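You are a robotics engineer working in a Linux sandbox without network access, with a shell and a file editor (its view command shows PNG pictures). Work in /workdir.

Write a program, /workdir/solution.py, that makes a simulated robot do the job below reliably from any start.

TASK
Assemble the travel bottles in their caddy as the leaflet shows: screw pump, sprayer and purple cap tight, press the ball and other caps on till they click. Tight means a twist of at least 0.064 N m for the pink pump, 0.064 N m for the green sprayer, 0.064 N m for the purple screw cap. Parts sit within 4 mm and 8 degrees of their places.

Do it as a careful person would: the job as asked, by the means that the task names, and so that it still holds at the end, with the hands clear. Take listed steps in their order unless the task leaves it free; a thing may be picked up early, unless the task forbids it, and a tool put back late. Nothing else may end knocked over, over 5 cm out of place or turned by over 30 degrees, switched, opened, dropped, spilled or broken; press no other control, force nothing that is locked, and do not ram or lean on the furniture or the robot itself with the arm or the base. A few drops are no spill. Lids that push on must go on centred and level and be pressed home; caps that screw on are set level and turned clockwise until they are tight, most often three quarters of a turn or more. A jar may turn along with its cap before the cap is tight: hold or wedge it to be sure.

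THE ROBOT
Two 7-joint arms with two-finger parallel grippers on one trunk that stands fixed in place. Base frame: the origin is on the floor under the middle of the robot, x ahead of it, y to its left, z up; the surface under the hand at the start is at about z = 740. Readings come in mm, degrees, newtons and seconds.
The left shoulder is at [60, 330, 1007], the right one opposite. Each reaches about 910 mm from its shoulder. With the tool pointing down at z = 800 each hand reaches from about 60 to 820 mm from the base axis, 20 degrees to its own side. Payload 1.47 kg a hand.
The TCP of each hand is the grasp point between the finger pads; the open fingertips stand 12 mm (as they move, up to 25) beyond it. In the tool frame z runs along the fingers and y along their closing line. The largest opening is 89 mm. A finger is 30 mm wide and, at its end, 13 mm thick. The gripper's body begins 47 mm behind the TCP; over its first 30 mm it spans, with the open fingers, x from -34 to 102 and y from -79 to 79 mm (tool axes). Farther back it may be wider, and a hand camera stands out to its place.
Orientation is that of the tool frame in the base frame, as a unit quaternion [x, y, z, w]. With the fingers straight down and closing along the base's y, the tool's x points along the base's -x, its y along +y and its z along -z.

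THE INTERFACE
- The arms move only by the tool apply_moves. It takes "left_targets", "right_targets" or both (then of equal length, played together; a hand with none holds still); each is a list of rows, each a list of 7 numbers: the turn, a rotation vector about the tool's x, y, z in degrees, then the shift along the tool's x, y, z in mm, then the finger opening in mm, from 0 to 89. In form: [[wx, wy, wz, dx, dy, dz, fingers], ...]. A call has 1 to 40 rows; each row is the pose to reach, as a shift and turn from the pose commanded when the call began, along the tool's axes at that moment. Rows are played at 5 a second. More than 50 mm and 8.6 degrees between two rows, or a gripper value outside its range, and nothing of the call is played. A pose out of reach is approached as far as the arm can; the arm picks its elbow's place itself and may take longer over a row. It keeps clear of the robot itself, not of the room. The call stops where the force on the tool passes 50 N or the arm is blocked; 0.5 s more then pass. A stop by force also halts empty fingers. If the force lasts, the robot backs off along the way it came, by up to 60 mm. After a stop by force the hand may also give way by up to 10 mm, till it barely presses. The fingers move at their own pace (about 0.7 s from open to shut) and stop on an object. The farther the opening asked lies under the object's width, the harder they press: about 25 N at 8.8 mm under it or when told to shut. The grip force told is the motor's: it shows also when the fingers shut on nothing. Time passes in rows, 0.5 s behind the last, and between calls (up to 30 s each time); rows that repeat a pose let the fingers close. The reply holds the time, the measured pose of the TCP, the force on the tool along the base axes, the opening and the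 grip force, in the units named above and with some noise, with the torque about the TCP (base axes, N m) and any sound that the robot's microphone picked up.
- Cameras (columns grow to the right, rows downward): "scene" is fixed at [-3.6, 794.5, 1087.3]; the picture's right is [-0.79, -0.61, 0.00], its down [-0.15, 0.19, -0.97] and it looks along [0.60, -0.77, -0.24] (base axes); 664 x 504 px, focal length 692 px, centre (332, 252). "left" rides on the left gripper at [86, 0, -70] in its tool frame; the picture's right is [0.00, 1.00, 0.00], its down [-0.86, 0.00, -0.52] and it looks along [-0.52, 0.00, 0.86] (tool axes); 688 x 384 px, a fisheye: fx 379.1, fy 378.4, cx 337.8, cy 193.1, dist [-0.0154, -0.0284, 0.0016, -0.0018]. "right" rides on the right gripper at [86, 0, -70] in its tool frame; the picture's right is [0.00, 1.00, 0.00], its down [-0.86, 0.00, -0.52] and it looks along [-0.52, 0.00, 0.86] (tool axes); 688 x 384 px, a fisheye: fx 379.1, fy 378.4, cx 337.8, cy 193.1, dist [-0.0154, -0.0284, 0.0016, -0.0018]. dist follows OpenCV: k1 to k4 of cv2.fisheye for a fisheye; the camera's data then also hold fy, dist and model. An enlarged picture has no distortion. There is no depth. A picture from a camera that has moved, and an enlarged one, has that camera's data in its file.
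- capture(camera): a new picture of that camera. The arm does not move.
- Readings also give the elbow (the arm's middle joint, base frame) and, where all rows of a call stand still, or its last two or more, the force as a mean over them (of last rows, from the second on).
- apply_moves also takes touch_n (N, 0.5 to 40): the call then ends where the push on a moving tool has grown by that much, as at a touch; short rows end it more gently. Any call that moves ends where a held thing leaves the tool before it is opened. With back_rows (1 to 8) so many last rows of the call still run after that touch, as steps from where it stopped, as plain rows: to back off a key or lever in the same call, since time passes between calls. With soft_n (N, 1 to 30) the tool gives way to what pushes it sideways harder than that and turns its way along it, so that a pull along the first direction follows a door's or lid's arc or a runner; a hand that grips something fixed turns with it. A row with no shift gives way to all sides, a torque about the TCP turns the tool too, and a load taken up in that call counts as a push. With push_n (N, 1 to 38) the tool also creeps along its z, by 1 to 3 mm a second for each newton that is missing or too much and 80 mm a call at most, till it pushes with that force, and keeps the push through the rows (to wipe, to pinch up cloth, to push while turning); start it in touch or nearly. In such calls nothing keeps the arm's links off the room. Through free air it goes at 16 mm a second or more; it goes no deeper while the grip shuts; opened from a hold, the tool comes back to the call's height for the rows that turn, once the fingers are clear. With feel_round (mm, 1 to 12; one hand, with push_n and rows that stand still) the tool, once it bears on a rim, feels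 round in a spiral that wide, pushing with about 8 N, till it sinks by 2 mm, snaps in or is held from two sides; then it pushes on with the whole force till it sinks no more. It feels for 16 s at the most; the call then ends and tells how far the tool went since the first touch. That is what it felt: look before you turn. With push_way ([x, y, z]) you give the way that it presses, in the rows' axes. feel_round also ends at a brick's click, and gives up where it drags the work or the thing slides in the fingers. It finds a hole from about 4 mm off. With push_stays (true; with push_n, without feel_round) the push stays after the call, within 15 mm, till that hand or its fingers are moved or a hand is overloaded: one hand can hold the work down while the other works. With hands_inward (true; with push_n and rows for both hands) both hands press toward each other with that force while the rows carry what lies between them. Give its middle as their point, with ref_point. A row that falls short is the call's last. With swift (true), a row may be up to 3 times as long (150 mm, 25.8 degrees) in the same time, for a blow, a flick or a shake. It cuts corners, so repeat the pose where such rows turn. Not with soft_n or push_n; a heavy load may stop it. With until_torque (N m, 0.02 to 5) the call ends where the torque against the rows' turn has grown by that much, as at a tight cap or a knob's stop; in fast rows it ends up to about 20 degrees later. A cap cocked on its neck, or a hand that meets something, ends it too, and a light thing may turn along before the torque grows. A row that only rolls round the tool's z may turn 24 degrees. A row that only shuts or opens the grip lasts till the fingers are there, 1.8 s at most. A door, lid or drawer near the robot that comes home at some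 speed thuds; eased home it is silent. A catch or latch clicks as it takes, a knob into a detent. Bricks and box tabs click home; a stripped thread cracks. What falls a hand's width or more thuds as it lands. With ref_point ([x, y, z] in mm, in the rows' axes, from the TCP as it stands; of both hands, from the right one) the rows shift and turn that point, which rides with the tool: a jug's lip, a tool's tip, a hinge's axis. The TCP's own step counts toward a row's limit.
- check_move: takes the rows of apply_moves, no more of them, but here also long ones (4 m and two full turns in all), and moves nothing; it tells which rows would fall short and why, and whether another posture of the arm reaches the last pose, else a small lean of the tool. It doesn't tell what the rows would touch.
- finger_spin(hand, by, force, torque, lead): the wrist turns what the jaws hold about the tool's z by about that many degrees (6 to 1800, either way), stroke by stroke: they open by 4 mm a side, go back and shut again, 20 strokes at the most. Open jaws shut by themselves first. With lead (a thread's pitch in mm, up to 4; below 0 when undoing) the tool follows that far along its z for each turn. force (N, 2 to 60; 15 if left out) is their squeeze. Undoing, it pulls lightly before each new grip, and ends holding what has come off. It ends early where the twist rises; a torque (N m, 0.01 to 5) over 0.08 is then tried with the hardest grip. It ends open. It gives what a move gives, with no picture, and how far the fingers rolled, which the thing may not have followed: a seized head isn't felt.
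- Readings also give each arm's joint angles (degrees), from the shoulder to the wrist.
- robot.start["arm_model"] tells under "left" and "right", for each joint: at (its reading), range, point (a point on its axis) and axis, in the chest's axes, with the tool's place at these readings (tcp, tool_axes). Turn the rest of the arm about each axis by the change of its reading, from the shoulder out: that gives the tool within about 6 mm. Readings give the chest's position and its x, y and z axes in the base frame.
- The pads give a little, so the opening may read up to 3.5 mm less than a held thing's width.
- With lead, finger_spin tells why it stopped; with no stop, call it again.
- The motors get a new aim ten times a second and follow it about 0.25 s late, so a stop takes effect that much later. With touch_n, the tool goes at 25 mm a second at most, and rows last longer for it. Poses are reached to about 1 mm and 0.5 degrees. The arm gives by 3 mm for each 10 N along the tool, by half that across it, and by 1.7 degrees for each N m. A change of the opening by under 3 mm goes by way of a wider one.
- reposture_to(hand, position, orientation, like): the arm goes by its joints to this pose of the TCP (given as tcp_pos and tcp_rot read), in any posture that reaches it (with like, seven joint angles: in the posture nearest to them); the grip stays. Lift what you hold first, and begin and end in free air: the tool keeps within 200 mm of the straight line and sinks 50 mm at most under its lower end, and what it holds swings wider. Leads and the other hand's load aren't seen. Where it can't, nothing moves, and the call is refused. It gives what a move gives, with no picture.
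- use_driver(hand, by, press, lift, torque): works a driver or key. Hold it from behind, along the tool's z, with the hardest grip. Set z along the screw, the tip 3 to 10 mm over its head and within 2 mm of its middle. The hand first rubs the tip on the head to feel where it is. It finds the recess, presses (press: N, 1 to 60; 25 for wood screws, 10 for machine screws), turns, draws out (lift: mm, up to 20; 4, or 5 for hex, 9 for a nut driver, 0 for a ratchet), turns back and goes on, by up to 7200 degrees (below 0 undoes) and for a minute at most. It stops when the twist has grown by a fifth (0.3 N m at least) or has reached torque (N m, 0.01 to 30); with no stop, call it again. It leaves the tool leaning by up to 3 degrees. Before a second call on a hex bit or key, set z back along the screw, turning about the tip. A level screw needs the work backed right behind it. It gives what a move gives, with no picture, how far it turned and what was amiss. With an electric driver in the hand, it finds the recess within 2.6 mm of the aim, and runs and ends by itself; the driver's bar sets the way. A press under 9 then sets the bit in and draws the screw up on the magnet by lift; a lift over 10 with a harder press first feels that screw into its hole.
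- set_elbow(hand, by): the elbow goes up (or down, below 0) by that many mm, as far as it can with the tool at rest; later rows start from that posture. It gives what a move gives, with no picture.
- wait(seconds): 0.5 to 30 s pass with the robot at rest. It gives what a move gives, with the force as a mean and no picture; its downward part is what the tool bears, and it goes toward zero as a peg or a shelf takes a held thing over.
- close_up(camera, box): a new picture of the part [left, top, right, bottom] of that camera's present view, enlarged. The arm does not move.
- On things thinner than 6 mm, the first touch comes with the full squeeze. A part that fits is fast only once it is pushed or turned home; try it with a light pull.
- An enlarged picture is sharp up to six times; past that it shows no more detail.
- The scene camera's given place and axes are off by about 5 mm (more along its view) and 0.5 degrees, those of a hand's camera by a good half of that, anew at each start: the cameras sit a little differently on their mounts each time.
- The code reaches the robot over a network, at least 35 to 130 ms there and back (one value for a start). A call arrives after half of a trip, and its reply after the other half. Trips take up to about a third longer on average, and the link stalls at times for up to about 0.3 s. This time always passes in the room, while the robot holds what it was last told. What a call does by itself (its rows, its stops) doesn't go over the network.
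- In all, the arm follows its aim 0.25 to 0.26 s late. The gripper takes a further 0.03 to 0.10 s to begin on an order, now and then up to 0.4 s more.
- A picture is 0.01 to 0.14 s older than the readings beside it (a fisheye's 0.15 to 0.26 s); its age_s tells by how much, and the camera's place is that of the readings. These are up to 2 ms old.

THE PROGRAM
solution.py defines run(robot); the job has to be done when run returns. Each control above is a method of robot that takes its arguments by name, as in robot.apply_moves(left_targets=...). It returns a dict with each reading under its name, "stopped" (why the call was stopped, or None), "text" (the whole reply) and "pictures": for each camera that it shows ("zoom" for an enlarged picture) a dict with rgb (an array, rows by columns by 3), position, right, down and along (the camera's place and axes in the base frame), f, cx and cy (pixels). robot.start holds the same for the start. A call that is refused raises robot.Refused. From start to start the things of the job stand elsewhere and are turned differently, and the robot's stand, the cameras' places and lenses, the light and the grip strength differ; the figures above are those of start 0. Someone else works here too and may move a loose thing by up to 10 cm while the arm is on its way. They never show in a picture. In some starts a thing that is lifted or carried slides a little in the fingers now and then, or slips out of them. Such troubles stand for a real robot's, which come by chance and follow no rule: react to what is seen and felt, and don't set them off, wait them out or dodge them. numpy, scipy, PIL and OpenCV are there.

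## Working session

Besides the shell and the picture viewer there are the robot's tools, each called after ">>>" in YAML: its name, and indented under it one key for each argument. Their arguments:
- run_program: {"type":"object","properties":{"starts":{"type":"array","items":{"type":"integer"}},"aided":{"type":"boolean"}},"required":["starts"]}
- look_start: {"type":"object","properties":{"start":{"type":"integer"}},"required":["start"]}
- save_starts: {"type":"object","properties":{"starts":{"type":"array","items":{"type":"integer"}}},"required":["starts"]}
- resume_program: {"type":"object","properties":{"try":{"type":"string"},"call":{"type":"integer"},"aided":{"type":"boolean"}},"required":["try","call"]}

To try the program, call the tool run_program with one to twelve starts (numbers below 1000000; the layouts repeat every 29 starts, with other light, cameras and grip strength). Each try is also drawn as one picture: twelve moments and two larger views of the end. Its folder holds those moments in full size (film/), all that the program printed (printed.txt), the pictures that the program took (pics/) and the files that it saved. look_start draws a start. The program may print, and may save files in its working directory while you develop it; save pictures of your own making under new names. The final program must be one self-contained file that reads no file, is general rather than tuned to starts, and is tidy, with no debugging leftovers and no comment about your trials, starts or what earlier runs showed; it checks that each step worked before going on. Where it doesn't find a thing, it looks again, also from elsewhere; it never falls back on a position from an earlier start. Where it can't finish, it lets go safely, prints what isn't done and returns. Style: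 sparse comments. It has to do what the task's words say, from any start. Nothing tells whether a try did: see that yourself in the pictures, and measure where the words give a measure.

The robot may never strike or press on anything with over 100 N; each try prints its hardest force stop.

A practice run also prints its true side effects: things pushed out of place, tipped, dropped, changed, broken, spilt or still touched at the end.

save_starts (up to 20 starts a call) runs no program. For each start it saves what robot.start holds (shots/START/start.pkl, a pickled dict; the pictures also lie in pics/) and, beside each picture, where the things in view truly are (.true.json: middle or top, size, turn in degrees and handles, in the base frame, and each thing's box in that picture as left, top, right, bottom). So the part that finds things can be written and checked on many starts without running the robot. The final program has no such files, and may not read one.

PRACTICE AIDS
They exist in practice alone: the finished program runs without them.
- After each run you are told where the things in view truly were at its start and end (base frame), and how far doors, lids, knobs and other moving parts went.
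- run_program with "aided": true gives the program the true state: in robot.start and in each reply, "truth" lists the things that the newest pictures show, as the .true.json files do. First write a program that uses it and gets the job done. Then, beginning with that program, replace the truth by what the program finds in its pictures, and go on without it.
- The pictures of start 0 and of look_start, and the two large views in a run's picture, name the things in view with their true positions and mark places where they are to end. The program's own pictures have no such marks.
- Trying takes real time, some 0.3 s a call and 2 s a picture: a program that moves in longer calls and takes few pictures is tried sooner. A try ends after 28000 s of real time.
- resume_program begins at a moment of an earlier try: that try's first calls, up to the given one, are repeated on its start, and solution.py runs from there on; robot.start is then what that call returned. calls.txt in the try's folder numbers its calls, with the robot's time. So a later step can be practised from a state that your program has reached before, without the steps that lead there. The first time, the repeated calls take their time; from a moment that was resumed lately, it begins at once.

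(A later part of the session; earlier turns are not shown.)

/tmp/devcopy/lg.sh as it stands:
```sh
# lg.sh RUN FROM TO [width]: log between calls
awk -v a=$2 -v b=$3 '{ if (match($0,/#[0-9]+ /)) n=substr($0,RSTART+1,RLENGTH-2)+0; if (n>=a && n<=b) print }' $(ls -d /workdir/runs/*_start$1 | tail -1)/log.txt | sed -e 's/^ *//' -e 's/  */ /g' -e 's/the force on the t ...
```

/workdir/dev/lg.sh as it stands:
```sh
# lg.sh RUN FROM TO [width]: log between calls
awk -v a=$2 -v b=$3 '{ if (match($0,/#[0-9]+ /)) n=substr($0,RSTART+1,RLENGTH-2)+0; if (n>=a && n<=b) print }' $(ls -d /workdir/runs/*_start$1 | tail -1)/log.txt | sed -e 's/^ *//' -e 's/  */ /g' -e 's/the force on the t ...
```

View /workdir/runs/026_start215/film.png

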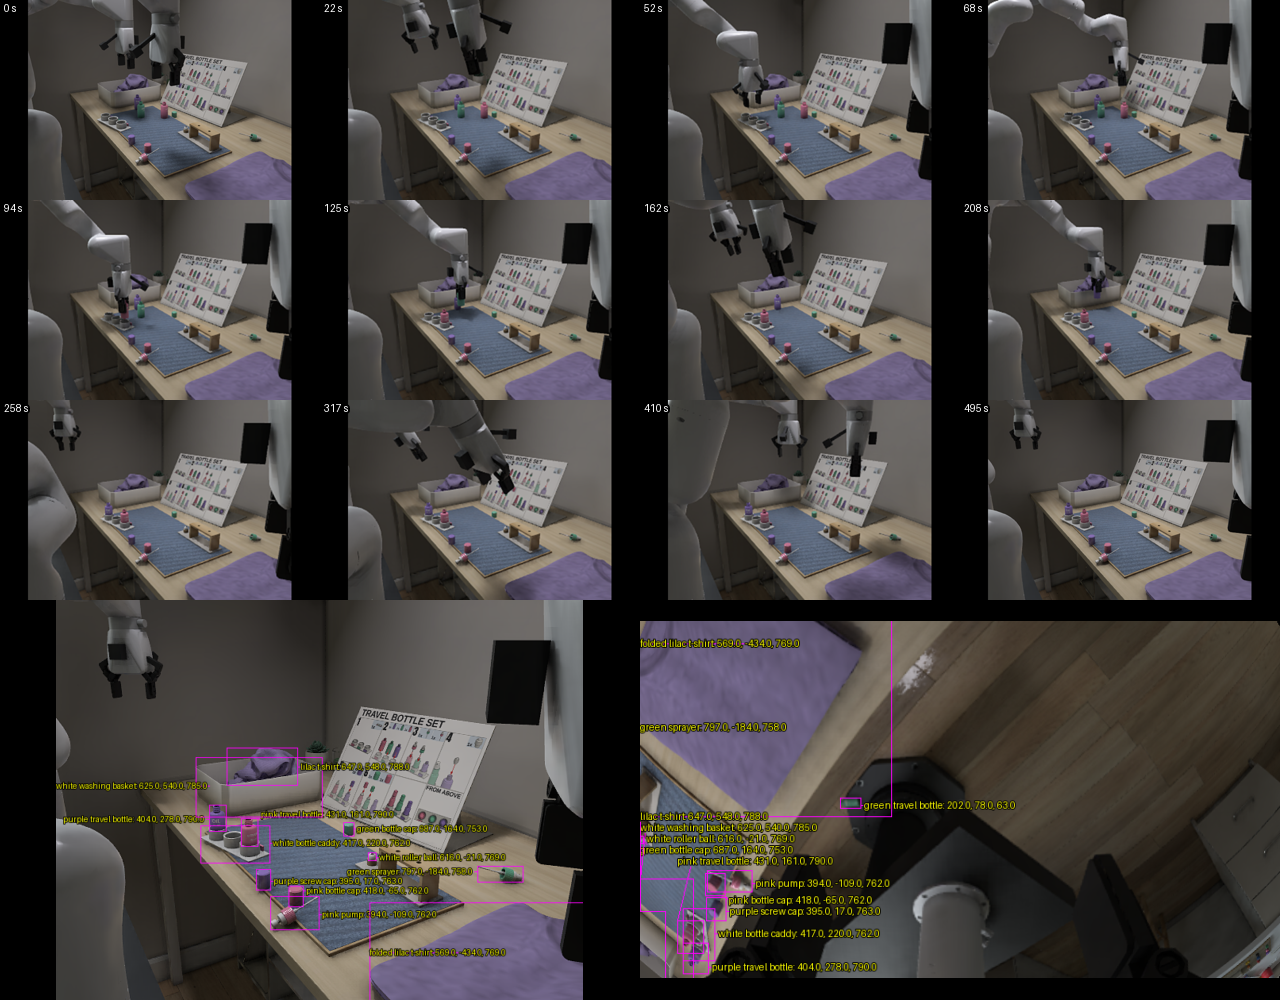

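```bash
cd /workdir/dev; bash lg.sh 211 208 262 210 | grep -v "ELBOW\|route\|way_out"; grep -c "left the tool\|slipped" /workdir/runs/02*/log.txt | grep -v ":0"; ls -d /workdir/runs/02*/ | wc -l
```

```text
#209 l 12 t284 [518.9 174.2 830.9] F [0.1 0.3 0.2] Tz -0.01 w 34.2 g 0.1 j [ 4 8 6 145 129 39 -157] 
> check_loose (v211) pink pump
fit pink pump [211] like 0.69 moved [-0.5 0.8 -0. ] p[534.8 159.4 761.5] tilt 94.3 az 135 ERR[-2.3 0.5 -0.1] truetilt 94
#212 l 1 t286 [518.8 175.6 803.6] F [0.1 0.3 0.4] Tz 0.0 w 34.2 g 0.1 j [ 4 14 5 144 131 42 -161] 
> close_on left pink pump [518.6 175.6 776.6] yaw-45/lean59
#213 l 1 {'touch_n': 4.0} t288 [518.4 177.1 777.8] F [-0.7 0.9 -0.6] Tz 0.0 w 34.2 g 0.1 j [ 4 19 4 143 134 45 -166] 
#214 l 2 t289 [518. 176.2 776.9] F [ 0.1 -0.5 0.6] Tz 0.0 w 34.2 g 0.1 j [ 4 19 4 143 134 45 -166] 
#215 l 2 t290 [518.9 175.7 776.9] F [-0.5 0. 0.7] Tz -0.03 w 34.2 g 0.1 j [ 4 19 4 143 134 45 -166] 
#216 l 1 t291 [518.9 175.7 776.8] F [-0.3 -0.2 0.4] Tz 0.02 w 25.0 g 27.7 j [ 4 19 4 143 134 45 -166] 
#217 l 1 t292 [518.1 174.6 782.3] F [ 1.2 -0.3 -0.6] Tz 0.0 w 25.0 g 27.7 j [ 4 18 4 143 134 44 -165] 
#218 l 3 {'touch_n': 2.5} t294 [517.8 174.2 837.1] F [ 0.1 -0.6 -0.4] Tz -0.01 w 25.0 g 28.2 j [ 4 7 5 146 128 39 -156] 
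= take left cpu 0.3
> put_on left
> examine left pink pump 
#220 l 13 t298 [596.3 82.1 966.5] F [0.4 0.2 0.2] Tz -0.04 w 25.0 g 28.6 j [ 17 20 14 93 -19 64 -11] 
#221 l 2 t300 [602.9 74.4 974.4] F [-0.5 -0.2 0.1] Tz -0.01 w 25.0 g 28.2 j [ 20 26 14 82 -22 75 -10] 
#225 l 6 t303 [616.2 146.2 945.4] F [ 1. -1.4 0.4] Tz 0.02 w 25.0 g 28.0 j [ 1 27 15 86 9 71 -16] 
= examine (v223,v227) cpu 0.4
> check_caddy (v223,v227) pink
fit caddy [223, 227] like 0.57 moved [-0.3 0.4 0. ] p[545.7 27.3 746.8] tilt 0.0 az -154 ERR[-1.2 0.3 -1.2] truetilt 0
fit pink bottle [223, 227] like 0.62 moved [ 0.2 -0.6 0. ] p[599.4 53. 750.8] tilt 0.0 az 0 ERR[-1.6 0. -1.2] truetilt 0
> check_load left
fit pink pump [229] like 0.44 moved [-0.5 -0.9 0.3] p[611.3 140.1 918.8] tilt 38.0 az 132 ERR[-1.4 0.6 1.5] truetilt 39
fit pink pump [229] like 0.56 moved [-0.6 -1.3 0.5] p[611.2 139.6 919. ] tilt 38.6 az 132 ERR[-1.6 0.1 1.7] truetilt 39
> bring left pink pump 73.00
#232 l 8 t309 [605. 68.4 914.8] F [ 0. -0.6 -0.7] Tz 0.0 w 25.0 g 28.2 j [ 8 35 8 82 31 75 66] 
= bring ([607.1 68.1 841.7],yaw63/lean35) cpu 0.0
> insert left [607.1 68.1 841.7] yaw63/lean35
#233 l 1 t310 [607.7 67.9 915.5] F [ 0. 0. -1.] Tz -0.01 w 25.0 g 28.1 j [ 8 36 8 81 31 75 66] 
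#234 l 2 {'touch_n': 3.0} t314 [608.5 65.6 850.4] F [-0.5 -0.3 2. ] Tz 0.01 w 25.0 g 27.7 j [ 8 40 8 84 32 68 62] ["stopped in row 2 (left hand): the force on the tool changed by as much as was asked; the comma
!! TROUBLE the pink pump met something on its way down
> withdraw
#235 l 3 t315 [606.8 65.9 922.6] F [0.9 0.6 0. ] Tz 0.01 w 25.0 g 27.4 j [ 8 35 8 81 31 75 67] 
#236 r 1 t316 [ 301.4 -599.6 1059.6] F [-0.4 0.3 -0.8] Tz 0.01 w 44.3 g 0.1 j [ 78 33 -139 123 21 83 -20] 
> put_on left
> examine left pink pump 
#238 l 8 t319 [528.8 113.4 950.6] F [ 0.5 0.4 -0.3] Tz -0.03 w 25.0 g 28.4 j [ 13 3 8 119 15 49 52] 
#242 l 7 t323 [555.7 77. 970.6] F [-0.3 0.1 0.1] Tz -0.02 w 25.0 g 28.4 j [ 22 18 13 94 -20 71 37] 
= examine (v240,v244) cpu 0.6
> check_caddy (v240,v244) pink
fit caddy [240, 244] like 0.56 moved [ 0.9 -0.5 0. ] p[546.6 26.9 746.8] tilt 0.0 az -154 ERR[-0.4 -0.1 -1.2] truetilt 0
fit pink bottle [240, 244] like 0.64 moved [ 0.2 -0.3 0. ] p[600.4 52.2 750.8] tilt 0.0 az -0 ERR[-0.6 -0.8 -1.2] truetilt 0
> check_load left
fit pink pump [246] like 0.42 moved [ 0. -1.2 -0.4] p[557.1 81.9 943.7] tilt 42.9 az -169 ERR[-1.3 -0.4 0.7] truetilt 42
fit pink pump [246] like 0.55 moved [-0.2 -1.7 -0.1] p[557. 81.5 943.1] tilt 43.1 az -170 ERR[-1.3 -0.8 0. ] truetilt 42
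> bring left pink pump 73.00
#249 l 9 t329 [591.5 37.9 914.9] F [-0.5 0.6 1.1] Tz -0.02 w 25.0 g 27.8 j [ 28 37 19 80 -46 82 -58] 
= bring ([592.4 36.6 842.1],yaw-117/lean36) cpu 0.1
> insert left [592.4 36.6 842.1] yaw-117/lean36
#250 l 1 t330 [592.4 37.2 915.2] F [0.7 0. 0.2] Tz 0.01 w 25.0 g 27.2 j [ 28 37 20 79 -46 82 -60] 
#251 l 2 {'touch_n': 3.0} t333 [591.7 35.4 853.7] F [ 0.9 -0.2 -0.7] Tz -0.03 w 25.0 g 27.7 j [ 28 41 18 82 -48 76 -55] 
#252 l 2 t334 [593. 35.5 851.1] F [-0.4 -0.8 0.2] Tz -0.02 w 25.0 g 27.8 j [ 28 42 18 82 -48 76 -55] 
#253 l 2 t335 [592.4 37. 851.1] F [-0.1 0.1 0.1] Tz 0.03 w 25.0 g 27.5 j [ 28 42 18 82 -48 76 -55] 
#254 l 2 t336 [592.3 37.1 852.2] F [ 0.9 -0.1 0.1] Tz -0.03 w 25.0 g 28.1 j [ 28 42 18 82 -48 76 -55] 
#255 l 2 t337 [593. 35.8 851.9] F [0.6 0.3 1. ] Tz 0.01 w 25.0 g 28.2 j [ 28 42 18 82 -48 76 -55] 
#256 l 2 t338 [592.3 37.1 852.1] F [-0.2 0.6 0.5] Tz 0.02 w 25.0 g 27.9 j [ 28 41 18 82 -48 76 -55] 
#257 l 18 {'push_n': 4.0} t343 [592.9 36.8 845. ] F [-1. 0.5 3.1] Tz -0.01 w 25.0 g 28.7 j [ 28 42 18 82 -48 75 -54] 
> release left pink pump
#258 l 1 t344 [592.7 36.7 842.6] F [ 1. -0.1 -0.2] Tz 0.01 w 34.6 g 0.1 j [ 28 42 18 83 -48 75 -54] 
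#259 l 3 t345 [594. 37.1 892.7] F [0.3 0.4 0. ] Tz -0.01 w 34.6 g 0.0 j [ 28 39 19 80 -46 80 -58] 
= put_on None cpu 1.7
> fasten pink pump
> examine left pink pump 
#261 l 6 t347 [584.8 22.2 939.9] F [-0.3 -0.2 -0.6] Tz 0.0 w 34.6 g 0.1 j [ 22 32 19 80 -25 74 -26] 
/workdir/runs/025_start180/log.txt:1
/workdir/runs/026_start206/log.txt:1
/workdir/runs/026_start215/log.txt:3
42
```

```bash
cd /workdir/dev; bash lg.sh 211 425 450 210 | grep -v "ELBOW\|route\|way_out"; bash lg.sh 211 470 500 210 | grep "found\|fit\|> "
```

```text
#425 l 1 t581 [545.6 29.4 848.7] F [ 0.5 -0.4 0.2] Tz -0.01 w 25.1 g 28.4 j [ 16 28 18 101 -10 53 120] 
> stroke left 225.00 15.00
#426 l 5 {'push_n': 13.0} t583 [548. 28.2 847.4] F [-1.3 1.3 12.5] Tz -0.01 w 25.1 g 28.0 j [ 17 28 18 101 -10 52 120] 
#427 l 15 {'push_n': 13.0, 'until_torque': 0.1} t587 [548.2 28.5 845.4] F [ 0.6 1.7 13.1] Tz 0.0 w 25.1 g 28.0 j [-12 40 54 100 -37 59 -89] 
= stroke (224.88,False) cpu 0.0
> let_go left green sprayer [545.6 29.4 848.7]
#428 l 1 t588 [546.5 28.8 846. ] F [ 3.3 -0.7 9.2] Tz 0.01 w 24.3 g 28.0 j [-12 40 54 101 -37 58 -89] 
#429 l 1 t589 [546.1 28.9 846. ] F [ 1.6 -0.5 -0.1] Tz -0.03 w 34.8 g 0.0 j [-12 39 54 101 -37 58 -89] 
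#430 l 3 t591 [543.9 29.8 868.6] F [ 0.4 -0.4 0.2] Tz -0.01 w 34.8 g 0.0 j [-13 38 55 99 -35 62 -90] 
#433 l 11 t595 [543.7 29.4 868.8] F [0.3 0.2 0.5] Tz 0.01 w 34.8 g 0.1 j [ 20 26 14 100 -8 56 117] 
> check_mounted (v432,v435) green sprayer
> check_caddy (v432,v435) green (green sprayer)
fit caddy [432, 435] like 0.44 moved [ 2.3 -0.1 0. ] p[547.5 29. 746.8] tilt 0.0 az -152 ERR[-0.5 -0. -1.2] truetilt 0
fit green bottle [432, 435] like 0.51 moved [-0.2 0.4 -0. ] p[548. 30.1 750.8] tilt 0.0 az -0 ERR[-0. 2.1 -1.2] truetilt 0
fit green sprayer [432, 435] like 0.44 moved [ 0.1 -0.2 -1.1] p[548. 30.4 820.4] tilt 3.2 az -77 ERR[-0.1 2.7 -0.1] truetilt 0
= check_mounted 69.62 cpu 1.0
#436 l 1 t598 [543.6 29.5 868.5] F [-0.1 0.3 0.5] Tz 0.0 w 34.8 g 0.1 j [ 20 26 14 100 -8 55 118] 
> close_on left green sprayer [548. 30.1 847.8] yaw81/lean0
#437 l 1 {'touch_n': 4.0} t600 [549.6 29.2 848.2] F [ 0. -0.5 -0.7] Tz 0.02 w 34.8 g 0.0 j [ 20 28 14 100 -8 53 117] 
#438 l 2 t601 [547.5 30.5 848.5] F [-0.1 -0.8 -0.7] Tz 0.02 w 34.8 g 0.0 j [ 18 28 16 101 -9 53 118] 
#439 l 1 t602 [547.6 30.6 848.5] F [ 0.2 0.8 -1.3] Tz 0.0 w 24.7 g 27.5 j [ 18 28 16 101 -9 53 118] 
> stroke left 225.00 15.00
#440 l 5 {'push_n': 13.0} t604 [549.2 29.1 847.9] F [-2.7 1.5 12.3] Tz -0.01 w 24.7 g 28.6 j [ 18 28 16 101 -9 52 118] 
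#441 l 15 {'push_n': 13.0, 'until_torque': 0.1} t608 [548.4 27.4 845.4] F [-3.6 -0.1 14.3] Tz 0.07 w 24.7 g 27.8 j [-11 40 52 99 -36 59 -91] 
= stroke (225.23,False) cpu 0.0
> let_go left green sprayer [547.6 30.6 848.5]
#442 l 1 t608 [547.6 28.9 845.6] F [-1.4 -2.7 11.4] Tz -0.02 w 24.7 g 28.1 j [-12 40 53 100 -36 58 -91] 
#443 l 1 t610 [547.5 29. 845.8] F [ 0.7 0.3 -0.1] Tz 0.02 w 34.9 g 0.1 j [-12 39 53 100 -36 59 -91] 
#444 l 3 t611 [546.3 33.8 868. ] F [-0.6 -0.2 -0.3] Tz 0.03 w 34.9 g 0.0 j [-13 37 54 99 -34 62 -92] 
#447 l 11 t616 [547. 34.2 867. ] F [-0.2 -0.4 -0.1] Tz -0.02 w 34.9 g 0.1 j [ 20 26 13 101 -7 55 116] 
> check_mounted (v446,v449) green sprayer
> check_caddy (v446,v449) green (green sprayer)
fit caddy [446, 449] like 0.42 moved [ 0.7 -0. 0. ] p[548.3 28.9 746.8] tilt 0.0 az -152 ERR[ 0.3 -0.1 -1.2] truetilt 0
fit green bottle [446, 449] like 0.47 moved [ 0.5 0.2 -0. ] p[549.2 30.3 750.8] tilt 0.0 az 0 ERR[ 1.2 2.3 -1.2] truetilt 0
fit green sprayer [446, 449] like 0.31 moved [0.8 0.5 4.4] p[549.8 29. 825.1] tilt 11.6 az 86 ERR[ 1.7 -0.3 6.7] truetilt 0
!! TROUBLE the green sprayer does not sit right
> withdraw
#450 l 1 t619 [547. 34.3 866.8] F [-0.1 -0.2 -0.3] Tz 0.01 w 44.7 g 0.1 j [ 20 26 13 101 -7 55 117] 
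> find_all (v458,v460,v463,v465)
fit rack [460, 480, 465, 470, 475] like 0.59 moved [ 0.4 -0.1 0. ] p[ 642. -161.8 746.8] tilt 0.0 az -93 ERR[-0. 0.2 -1.2] truetilt 0
> find_caddy (v458,v460,v463,v465)
> check_caddy (v468,v478,v473,v470)
fit caddy [468, 478, 473, 470, 475] like 0.58 moved [-0.8 -0.4 0. ] p[547.3 28.5 746.8] tilt 0.0 az -153 ERR[-0.7 -0.5 -1.2] truetilt 0
> find_parts (v458,v460,v463,v465) (green sprayer,roller ball,purple screw cap,green cap)
found leaflet p[785.2 -42.3 738.8] tilt 0.0 az -9
found basket p[623.8 439.8 738.8] tilt 0.0 az 0
found shirt p[ 565.5 -531.6 738.8] tilt 0.0 az -1
found rack p[ 642. -161.8 746.8] tilt 0.0 az -93 ERR[-0. 0.2 -1.2] truetilt 0
found caddy p[547.3 28.5 746.8] tilt 0.0 az -153 ERR[-0.7 -0.5 -1.2] truetilt 0
found pink bottle p[601.3 55.4 750.8] tilt 0.0 az 0 ERR[ 0.3 0.4 -1.2] truetilt 0
found green bottle p[548.3 29.8 750.8] tilt 0.0 az 0 ERR[ 0.3 1.8 -1.2] truetilt 0
found purple bottle p[494.3 1.5 750.8] tilt 0.0 az 0 ERR[-0.7 0.5 -1.2] truetilt 0
found pink pump p[601.3 55.5 816.3] tilt 0.0 az 0 ERR[0.3 0.5 0.8] truetilt 0
found green sprayer p[547.5 27.4 818.2] tilt 2.0 az 1 ERR[-0.6 -0.8 -0.3] truetilt 0
found roller ball p[645.5 -86.4 757.8] tilt 0.0 az 0 ERR[ 0.5 0.6 -0.7] truetilt 0
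found purple screw cap p[ 364. -313.2 757.7] tilt 58.1 az 4 ERR[ 7.1 -0.2 10.9] truetilt 0
found green cap p[660.2 137.2 747.1] tilt 0.0 az 1 ERR[-0.8 0.2 -0.9] truetilt 0
found pink cap p[377.5 -46.2 738.8] tilt 0.0 az -0 ERR[-1.5 -0.2 -1.2] truetilt 0
> fetch (green sprayer)
> plan green sprayer
> study green sprayer left
> examine left green sprayer 
> route left [529.9 -1.1 948.2] yaw-32/lean15
> route left [565.3 56.1 948.2] yaw-9/lean15
> check_loose (v486,v490) green sprayer
fit green sprayer [486, 490] like 0.51 moved [-0.4 0.4 0.2] p[547.3 28. 818.5] tilt 0.2 az 2 ERR[-0.7 0. -0. ] truetilt 0
> fasten green sprayer
> examine left green sprayer 
> route left [565.9 58.5 941.4] yaw-9/lean15
> route left [530.7 1.1 941.4] yaw-32/lean15
> check_mounted (v494,v498) green sprayer
> check_caddy (v494,v498) green (green sprayer)
fit caddy [494, 498] like 0.49 moved [-1.4 -0.5 -0. ] p[545.9 27.9 746.8] tilt 0.0 az -153 ERR[-2.1 -1.1 -1.2] truetilt 0
fit green bottle [494, 498] like 0.51 moved [ 0. -1. -0.] p[546.9 28.2 750.8] tilt 0.0 az -0 ERR[-1.1 0.2 -1.2] truetilt 0
fit green sprayer [494, 498] like 0.50 moved [ 0.5 0.9 -1. ] p[546.1 27.1 817.5] tilt 2.4 az -0 ERR[-2. -1.1 -1. ] truetilt 0
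> screw left green sprayer
> free_turn left green sprayer [546.9 28.2 844.9] 35
> route left [546.9 28.2 889.9] yaw81/lean0
> close_on left green sprayer [546.9 28.2 844.9] yaw81/lean0
```

```bash
cd /workdir/dev; python3 - <<'E'
import glob,re
for d in sorted(glob.glob('/workdir/runs/02[3-9]_start*')):
    try: L=open(d+'/log.txt').read().split('\n')
    except: continue
    held=None; out=[]; n=0; last=''; T=[]
    for l in L:
        s=l.strip()
        m=re.search(r' t(\d+) ',s)
        if m: t=int(m[1])
        if s.startswith('> take'): name=s[7:20]
        if s.startswith('= take'): held=name; n+=1; t0=t
        if s.startswith('> release') or 'slipped' in s:
            if held: T.append(t-t0)
            held=None
        if 'REPOSTURE' in s and held: out.append((held,s.split()[0],last))
        if ' j [' in s: last=re.search(r'j (\[[^\]]*\])',s)[1]
    print(d[-12:],n,T,out)
E
grep -l "caddy is not" /workdir/runs/02*/log.txt; grep -h "TROUBLE" /workdir/runs/02[3-6]*/log.txt | sed 's/^ *//' | sort | uniq -c
```

```text
023_start116 11 [21, 26, 11, 57, 46, 10, 26, 26, 22, 27, 43] [('green bottle ', '#225', '[-51  72  94 101 -16  85 -87]')]
023_start120 10 [26, 22, 28, 28, 10, 27, 21, 40, 20, 25] [('pink pump (4.', '#181', '[-99  87 103 155 -40  44 -45]')]
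023_start129 12 [23, 26, 25, 9, 11, 58, 11, 22, 28, 21, 30, 27] []
023_start150 11 [29, 24, 27, 11, 25, 11, 45, 34, 26, 25, 26] []
023_start160 12 [29, 29, 26, 11, 28, 12, 28, 27, 25, 26, 11, 30] []
023_start173 10 [28, 31, 23, 39, 12, 30, 24, 39, 27, 28] [('pink pump (5.', '#199', '[ 83  78 -95  90  48  58  43]')]
025_start176 10 [26, 139, 30, 10, 26, 35, 23, 23, 29, 31] [('pink pump (5.', '#409', '[-105  -43  144   59   26  124    4]'), ('pink pump (5.', '#421', '[-108  -34  147   79   49   65  -14]')]
025_start180 12 [23, 30, 24, 11, 25, 11, 25, 23, 23, 28, 21] [('pink bottle (', '#195', '[ 105   32 -152  127   15   82  -15]')]
025_start183 11 [29, 32, 29, 12, 27, 13, 28, 22, 26, 22, 27] [('green sprayer', '#246', '[  52    3    3  124 -124   10  130]'), ('pink pump (5.', '#394', '[  54    3    1  124 -125   10  130]')]
025_start184 12 [27, 28, 27, 13, 29, 14, 26, 41, 24, 25, 10, 29] []
025_start192 12 [25, 26, 10, 28, 10, 27, 11, 26, 23, 24, 22, 24] []
025_start195 10 [30, 30, 34, 29, 11, 28, 22, 22, 28, 24] []
025_start198 10 [25, 29, 29, 26, 12, 33, 38, 27, 26, 27] []
025_start199 12 [21, 25, 28, 26, 11, 28, 22, 12, 72, 59, 64, 53] [('purple screw ', '#889', '[ 146   20 -126  116   17   77  -14]')]
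026_start206 11 [24, 29, 10, 31, 24, 14, 30, 32, 23, 28, 23] []
026_start211 11 [24, 25, 29, 12, 49, 11, 28, 41, 24, 24, 37] []
026_start214 11 [23, 26, 29, 11, 26, 10, 23, 25, 22, 26, 27] []
026_start215 3 [24, 8, 22] []
026_start217 11 [24, 27, 28, 11, 57, 11, 28, 25, 22, 27, 30] []
026_start228 11 [23, 21, 29, 27, 10, 29, 21, 13, 27, 29, 27] []
/workdir/runs/023_start116/log.txt
      1 !! TROUBLE something is in the way to the pink pump
      1 !! TROUBLE the caddy is not where it was
      1 !! TROUBLE the green bottle has slipped out
      4 !! TROUBLE the green bottle is not in sight
      2 !! TROUBLE the green bottle is not where it was
      1 !! TROUBLE the green cap is not where it was
      1 !! TROUBLE the green sprayer does not sit right
      1 !! TROUBLE the green sprayer is caught
      1 !! TROUBLE the green sprayer is not where it was
      2 !! TROUBLE the left arm was stopped on its way
      1 !! TROUBLE the left arm was stopped on its way (stopped in row 6 (left hand): the held thing left the tool; the commanded pose is now the measured one)
      1 !! TROUBLE the pink bottle has slipped out
      1 !! TROUBLE the pink cap is not where it was
      1 !! TROUBLE the pink pump is not where it was
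      1 !! TROUBLE the pink pump met something on its way down
      1 !! TROUBLE the purple screw cap is not where it was
      9 !! TROUBLE the purple screw cap met something on its way down
```

```bash
cd /workdir/dev; grep -n -B14 -A3 "caddy is not" /workdir/runs/023_start116/log.txt | sed -e 's/  */ /g' | cut -c1-200; grep -n "found caddy" /workdir/runs/023_start116/log.txt; echo; bash lg.sh 176 385 470 170 | grep -v "ELBOW\|route\|way_out\|^fit" | head -70
```

```text
39- > drag (caddy,caddy,caddy,caddy)
40- > route left [445.7 234. 859.1] yaw-1/lean0
41- #33 l 11 t54 [444.6 232.3 858. ] F [0.9 0.6 0.4] Tz -0.01 w 51.9 g 0.0 j [ 40 -4 -26 141 -3 43 15] 
42- > check_caddy (v35)
43- fit caddy [35] like 0.53 moved [-1.4 -1.2 0. ] p[444.3 232.8 747.4] tilt 0.0 az -1 ERR[-0.7 -1.2 -0.6] truetilt 0
44- > close_on left caddy [444.3 232.8 789.1] yaw-1/lean0
45- #36 l 2 {'touch_n': 4.0} t59 [445.4 234.9 790.4] F [-1. -0.7 0.8] Tz 0.03 w 51.9 g 0.0 j [ 39 6 -25 144 5 31 9] 
46- #37 l 2 t60 [444.6 232.5 789.6] F [-0.6 0. -0.5] Tz -0.01 w 51.9 g 0.1 j [ 39 6 -24 144 5 30 9] 
47- #38 l 1 t62 [444.7 232.7 789.8] F [-0.4 0.3 0. ] Tz 0.0 w 42.4 g 21.0 j [ 39 6 -24 144 5 30 9] 
48- #39 l 6 {'touch_n': 8.0} t63 [448.1 233. 789.9] F [-0.7 0.4 0. ] Tz 0.03 w 42.4 g 20.7 j [ 39 7 -24 143 6 31 9] ["stopped in row 4 (left hand): the force on the tool changed by as much as was aske
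49- #40 l 1 t64 [447.6 232. 790.3] F [-0.1 0.9 0. ] Tz -0.02 w 51.8 g 0.0 j [ 39 7 -24 143 6 31 9] 
50- #41 l 3 t66 [447. 232.1 861.4] F [ 0.4 1.1 -0.1] Tz 0.01 w 51.8 g 0.0 j [ 39 -5 -25 141 -3 44 15] 
51- > check_caddy (v43)
52- fit caddy [43] like 0.25 moved [-0.2 1.7 0. ] p[461.6 231.7 747.4] tilt 0.0 az -1 ERR[12.6 -1.3 -0.6] truetilt 0
53: !! TROUBLE the caddy is not where it was
54-> withdraw
55- #44 l 1 t68 [447.2 231.9 861.2] F [ 0.1 -0.5 0.1] Tz 0.01 w 62.0 g 0.1 j [ 39 -5 -24 141 -3 43 16] 
56- #45 l 3 t70 [448.1 229.8 930.3] F [-0.3 0.5 0.6] Tz -0.01 w 62.0 g 0.0 j [ 38 -12 -22 135 -6 56 18] 
26:     found caddy p[445.7 234.  747.4] tilt 0.0 az -1 ERR[ 0.7 -0.  -0.6] truetilt 0
81:     found caddy p[449.6 233.2 747.4] tilt 0.0 az -1 ERR[ 0.6  0.2 -0.6] truetilt 0

#386 l 14 t552 [335.8 42.5 872.2] F [ 0.4 0.1 -0.8] Tz 0.02 w 34.7 g 0.0 j [ 1 26 52 110 -16 85 -8] 
#390 l 6 t556 [289.4 88.7 888.7] F [-0.4 -0.6 0. ] Tz 0.01 w 34.7 g 0.1 j [ -2 -30 48 150 27 54 -67] 
= examine (v388,v392) cpu 0.4
> check_loose (v388,v392) pink pump
> plan pink pump
#394 l 16 t562 [ 298.8 598.3 1059.8] F [ 0.7 1.2 -0.2] Tz 0.0 w 34.7 g 0.1 j [-58 -24 8 124 3 79 -3] 
= plan (5.52,445,(right,right)) cpu 1.8
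> take pink pump (5.52,445,(right,right))
#398 r 21 t568 [300.8 100.5 830.6] F [0.6 0.1 0.4] Tz 0.0 w 34.8 g 0.0 j [-103 -51 147 73 28 103 0] 
> check_loose (v400) pink pump
#401 r 1 t570 [301.9 103.1 808.8] F [ 0.2 -0.1 -0.4] Tz -0.01 w 34.8 g 0.2 j [-103 -53 148 73 29 101 0] 
> close_on right pink pump [303.2 102.1 778.7] yaw42/lean39
#402 r 1 {'touch_n': 4.0} t571 [304.1 101.3 777.6] F [ 0.2 -0.1 -0.5] Tz -0.02 w 34.8 g 0.1 j [-104 -56 149 73 29 98 -1] 
#403 r 2 t572 [303.3 101.4 778.7] F [-0.3 -0.3 0.8] Tz 0.03 w 34.8 g 0.1 j [-104 -55 149 73 29 98 -1] 
#404 r 1 t573 [303.2 101.4 778.7] F [ 0.9 -0.6 -0.6] Tz 0.01 w 25.0 g 28.3 j [-104 -55 149 73 29 98 -1] 
#405 r 1 t574 [304.7 102.7 784.6] F [0.7 0.3 0. ] Tz 0.0 w 25.0 g 27.8 j [-104 -55 149 73 29 99 0] 
#406 r 3 {'touch_n': 2.5} t577 [304.3 103.5 839.3] F [-0.1 -0.1 0.9] Tz -0.03 w 25.0 g 27.8 j [-103 -51 147 71 28 105 0] 
= take right cpu 0.5
> put_on right
> examine right pink pump 
#408 r 4 t580 [297.6 92.7 991.6] F [0.2 0.8 0.6] Tz 0.01 w 25.0 g 27.9 j [-105 -43 144 59 26 124 4] 
#409 REPOSTURE right t582 [ 429.9 -130.6 1040.4] [-84 24 123 116 -20 78 17] [112.8, -416.6, 1287.7] []
#411 r 11 t584 [358.3 270.6 942. ] F [ 1.4 -0.4 -0.1] Tz 0.01 w 25.0 g 27.8 j [-74 -36 134 92 2 41 28] 
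#415 r 12 t589 [446.6 229. 913.7] F [-0.5 0.1 -0.5] Tz 0.03 w 25.0 g 27.9 j [-110 -37 151 85 53 57 -20] 
= examine (v413,v417) cpu 0.4
> check_caddy (v413,v417) pink
> check_load right
> bring right pink pump 73.00
#420 r 2 t593 [443.6 230.7 987.7] F [ 0.4 -0.8 -0.4] Tz -0.04 w 25.0 g 28.2 j [-108 -34 147 79 49 65 -14] 
#421 REPOSTURE right t595 [ 430.4 -130.4 1040. ] [-78 27 120 116 -24 80 20] [127.1, -430.6, 1275.8] []
#424 r 12 t599 [407.8 335.9 916. ] F [0. 0.1 0.5] Tz -0.03 w 25.0 g 27.6 j [ 69 42 -21 88 -74 -16 80] 
= bring ([404.1 337.4 840.6],yaw63/lean55) cpu 0.1
> insert right [404.1 337.4 840.6] yaw63/lean55
#425 r 1 t601 [402. 339.2 915. ] F [-0.5 -0.1 -0.6] Tz 0.0 w 25.0 g 28.2 j [ 72 43 -24 88 -72 -17 79] 
#426 r 2 t602 [403.6 337.6 915.1] F [ 0.2 0.1 -0.2] Tz 0.01 w 25.0 g 27.9 j [ 72 42 -24 88 -72 -17 79] 
#427 r 2 {'touch_n': 3.0} t605 [404. 338.2 851.7] F [-0.7 0.4 -0.2] Tz -0.01 w 25.0 g 28.3 j [ 83 55 -40 90 -52 -28 72] 
#428 r 2 t606 [403.6 336.7 849.4] F [-0.3 -0.3 -0.1] Tz 0.0 w 25.0 g 28.0 j [ 84 55 -41 90 -51 -28 72] 
#429 r 2 t607 [403.5 336.8 849.6] F [ 1.4 -0.1 0. ] Tz 0.03 w 25.0 g 28.5 j [ 84 55 -41 90 -51 -28 72] 
#430 r 2 t608 [403.8 337.7 850.5] F [-0.1 0.1 0.1] Tz 0.01 w 25.0 g 28.2 j [ 83 55 -40 90 -51 -28 72] 
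#431 r 18 {'push_n': 4.0} t612 [404.4 337.7 842.8] F [ 0.5 -0.1 4.8] Tz -0.02 w 25.0 g 28.7 j [ 84 56 -41 90 -48 -29 71] 
> release right pink pump
#432 r 1 t613 [404.3 337.6 842.8] F [-0.4 -0.4 -0.4] Tz -0.01 w 34.8 g 0.0 j [ 84 56 -41 90 -48 -29 70] 
#433 r 3 t614 [404.3 340.2 889. ] F [ 0.1 -0.1 -0.5] Tz 0.01 w 34.8 g 0.1 j [ 78 48 -32 89 -62 -22 75] 
= put_on None cpu 1.6
= fetch None cpu 5.6
> fasten pink pump
> examine left pink pump 
#435 r 24 t622 [ 294.9 -598.1 1060.3] F [ 0.4 0.3 -0.4] Tz -0.01 w 34.8 g 0.1 j [-47 -24 -2 125 -1 79 0] 
#437 l 9 t626 [417. 320. 941.2] F [0.8 0.1 0.5] Tz 0.0 w 34.7 g 0.1 j [-38 -25 44 140 2 60 6] 
#441 l 6 t629 [410.3 383.7 942.3] F [0.2 0.3 0.3] Tz 0.02 w 34.7 g 0.0 j [-40 -20 21 140 24 65 -5] 
= examine (v439,v443) cpu 0.8
> check_mounted (v439,v443) pink pump
> check_caddy (v439,v443) pink (pink pump)
= check_mounted 70.56 cpu 1.0
> screw left pink pump
> free_turn left pink pump [414. 354.1 848.8] 35
= free_turn (116.40,225.00) cpu 0.0
#445 l 7 t634 [411.5 355.8 892.2] F [ 0.7 0.3 -0.5] Tz 0.01 w 34.7 g 0.1 j [-54 -25 48 146 23 53 94] 
> close_on left pink pump [414. 354.1 848.8] yaw116/lean0
#446 l 1 {'touch_n': 4.0} t636 [415.3 354.7 849.4] F [ 0.7 -0.2 0.9] Tz 0.01 w 34.7 g 0.1 j [-56 -17 54 149 20 43 97] 
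#447 l 2 t637 [415. 354.1 849.4] F [ 0.3 -1. 0.8] Tz -0.03 w 34.7 g 0.1 j [-56 -17 53 149 20 43 97] 
#448 l 2 t638 [415.1 354.1 849.4] F [ 0.1 -0.6 -0.4] Tz 0.01 w 34.7 g 0.0 j [-56 -17 53 149 20 43 97] 
#449 l 2 t639 [413.3 353.3 849.4] F [0.1 0.4 0.3] Tz 0.01 w 34.7 g 0.1 j [-56 -18 53 150 21 43 97] 
#450 l 2 t640 [413.6 353.6 848. ] F [ 0.1 -0.4 0.2] Tz 0.03 w 34.7 g 0.0 j [-56 -17 53 150 20 43 97] 
#451 l 1 t641 [413.6 353.6 848.1] F [ 0.2 -0.6 0.1] Tz 0.02 w 24.5 g 27.6 j [-56 -17 53 150 20 43 97] 
> stroke left 225.00 15.00
#452 l 5 {'push_n': 13.0} t642 [415.1 353.9 847.6] F [-3.5 -1. 12. ] Tz 0.0 w 24.5 g 27.5 j [-56 -17 54 149 20 43 98] 
#453 l 15 {'push_n': 13.0, 'until_torque': 0.1} t646 [415.4 354.4 845.3] F [-3.2 1.1 11.8] Tz 0.03 w 24.5 g 27.9 j [ -21 -11 18 150 5 40 -116] 
= stroke (224.73,False) cpu 0.0
#454 l 1 t647 [414.3 354. 845.6] F [ 0.6 1.8 10. ] Tz 0.01 w 24.5 g 27.9 j [ -21 -11 18 151 5 39 -116] 
```

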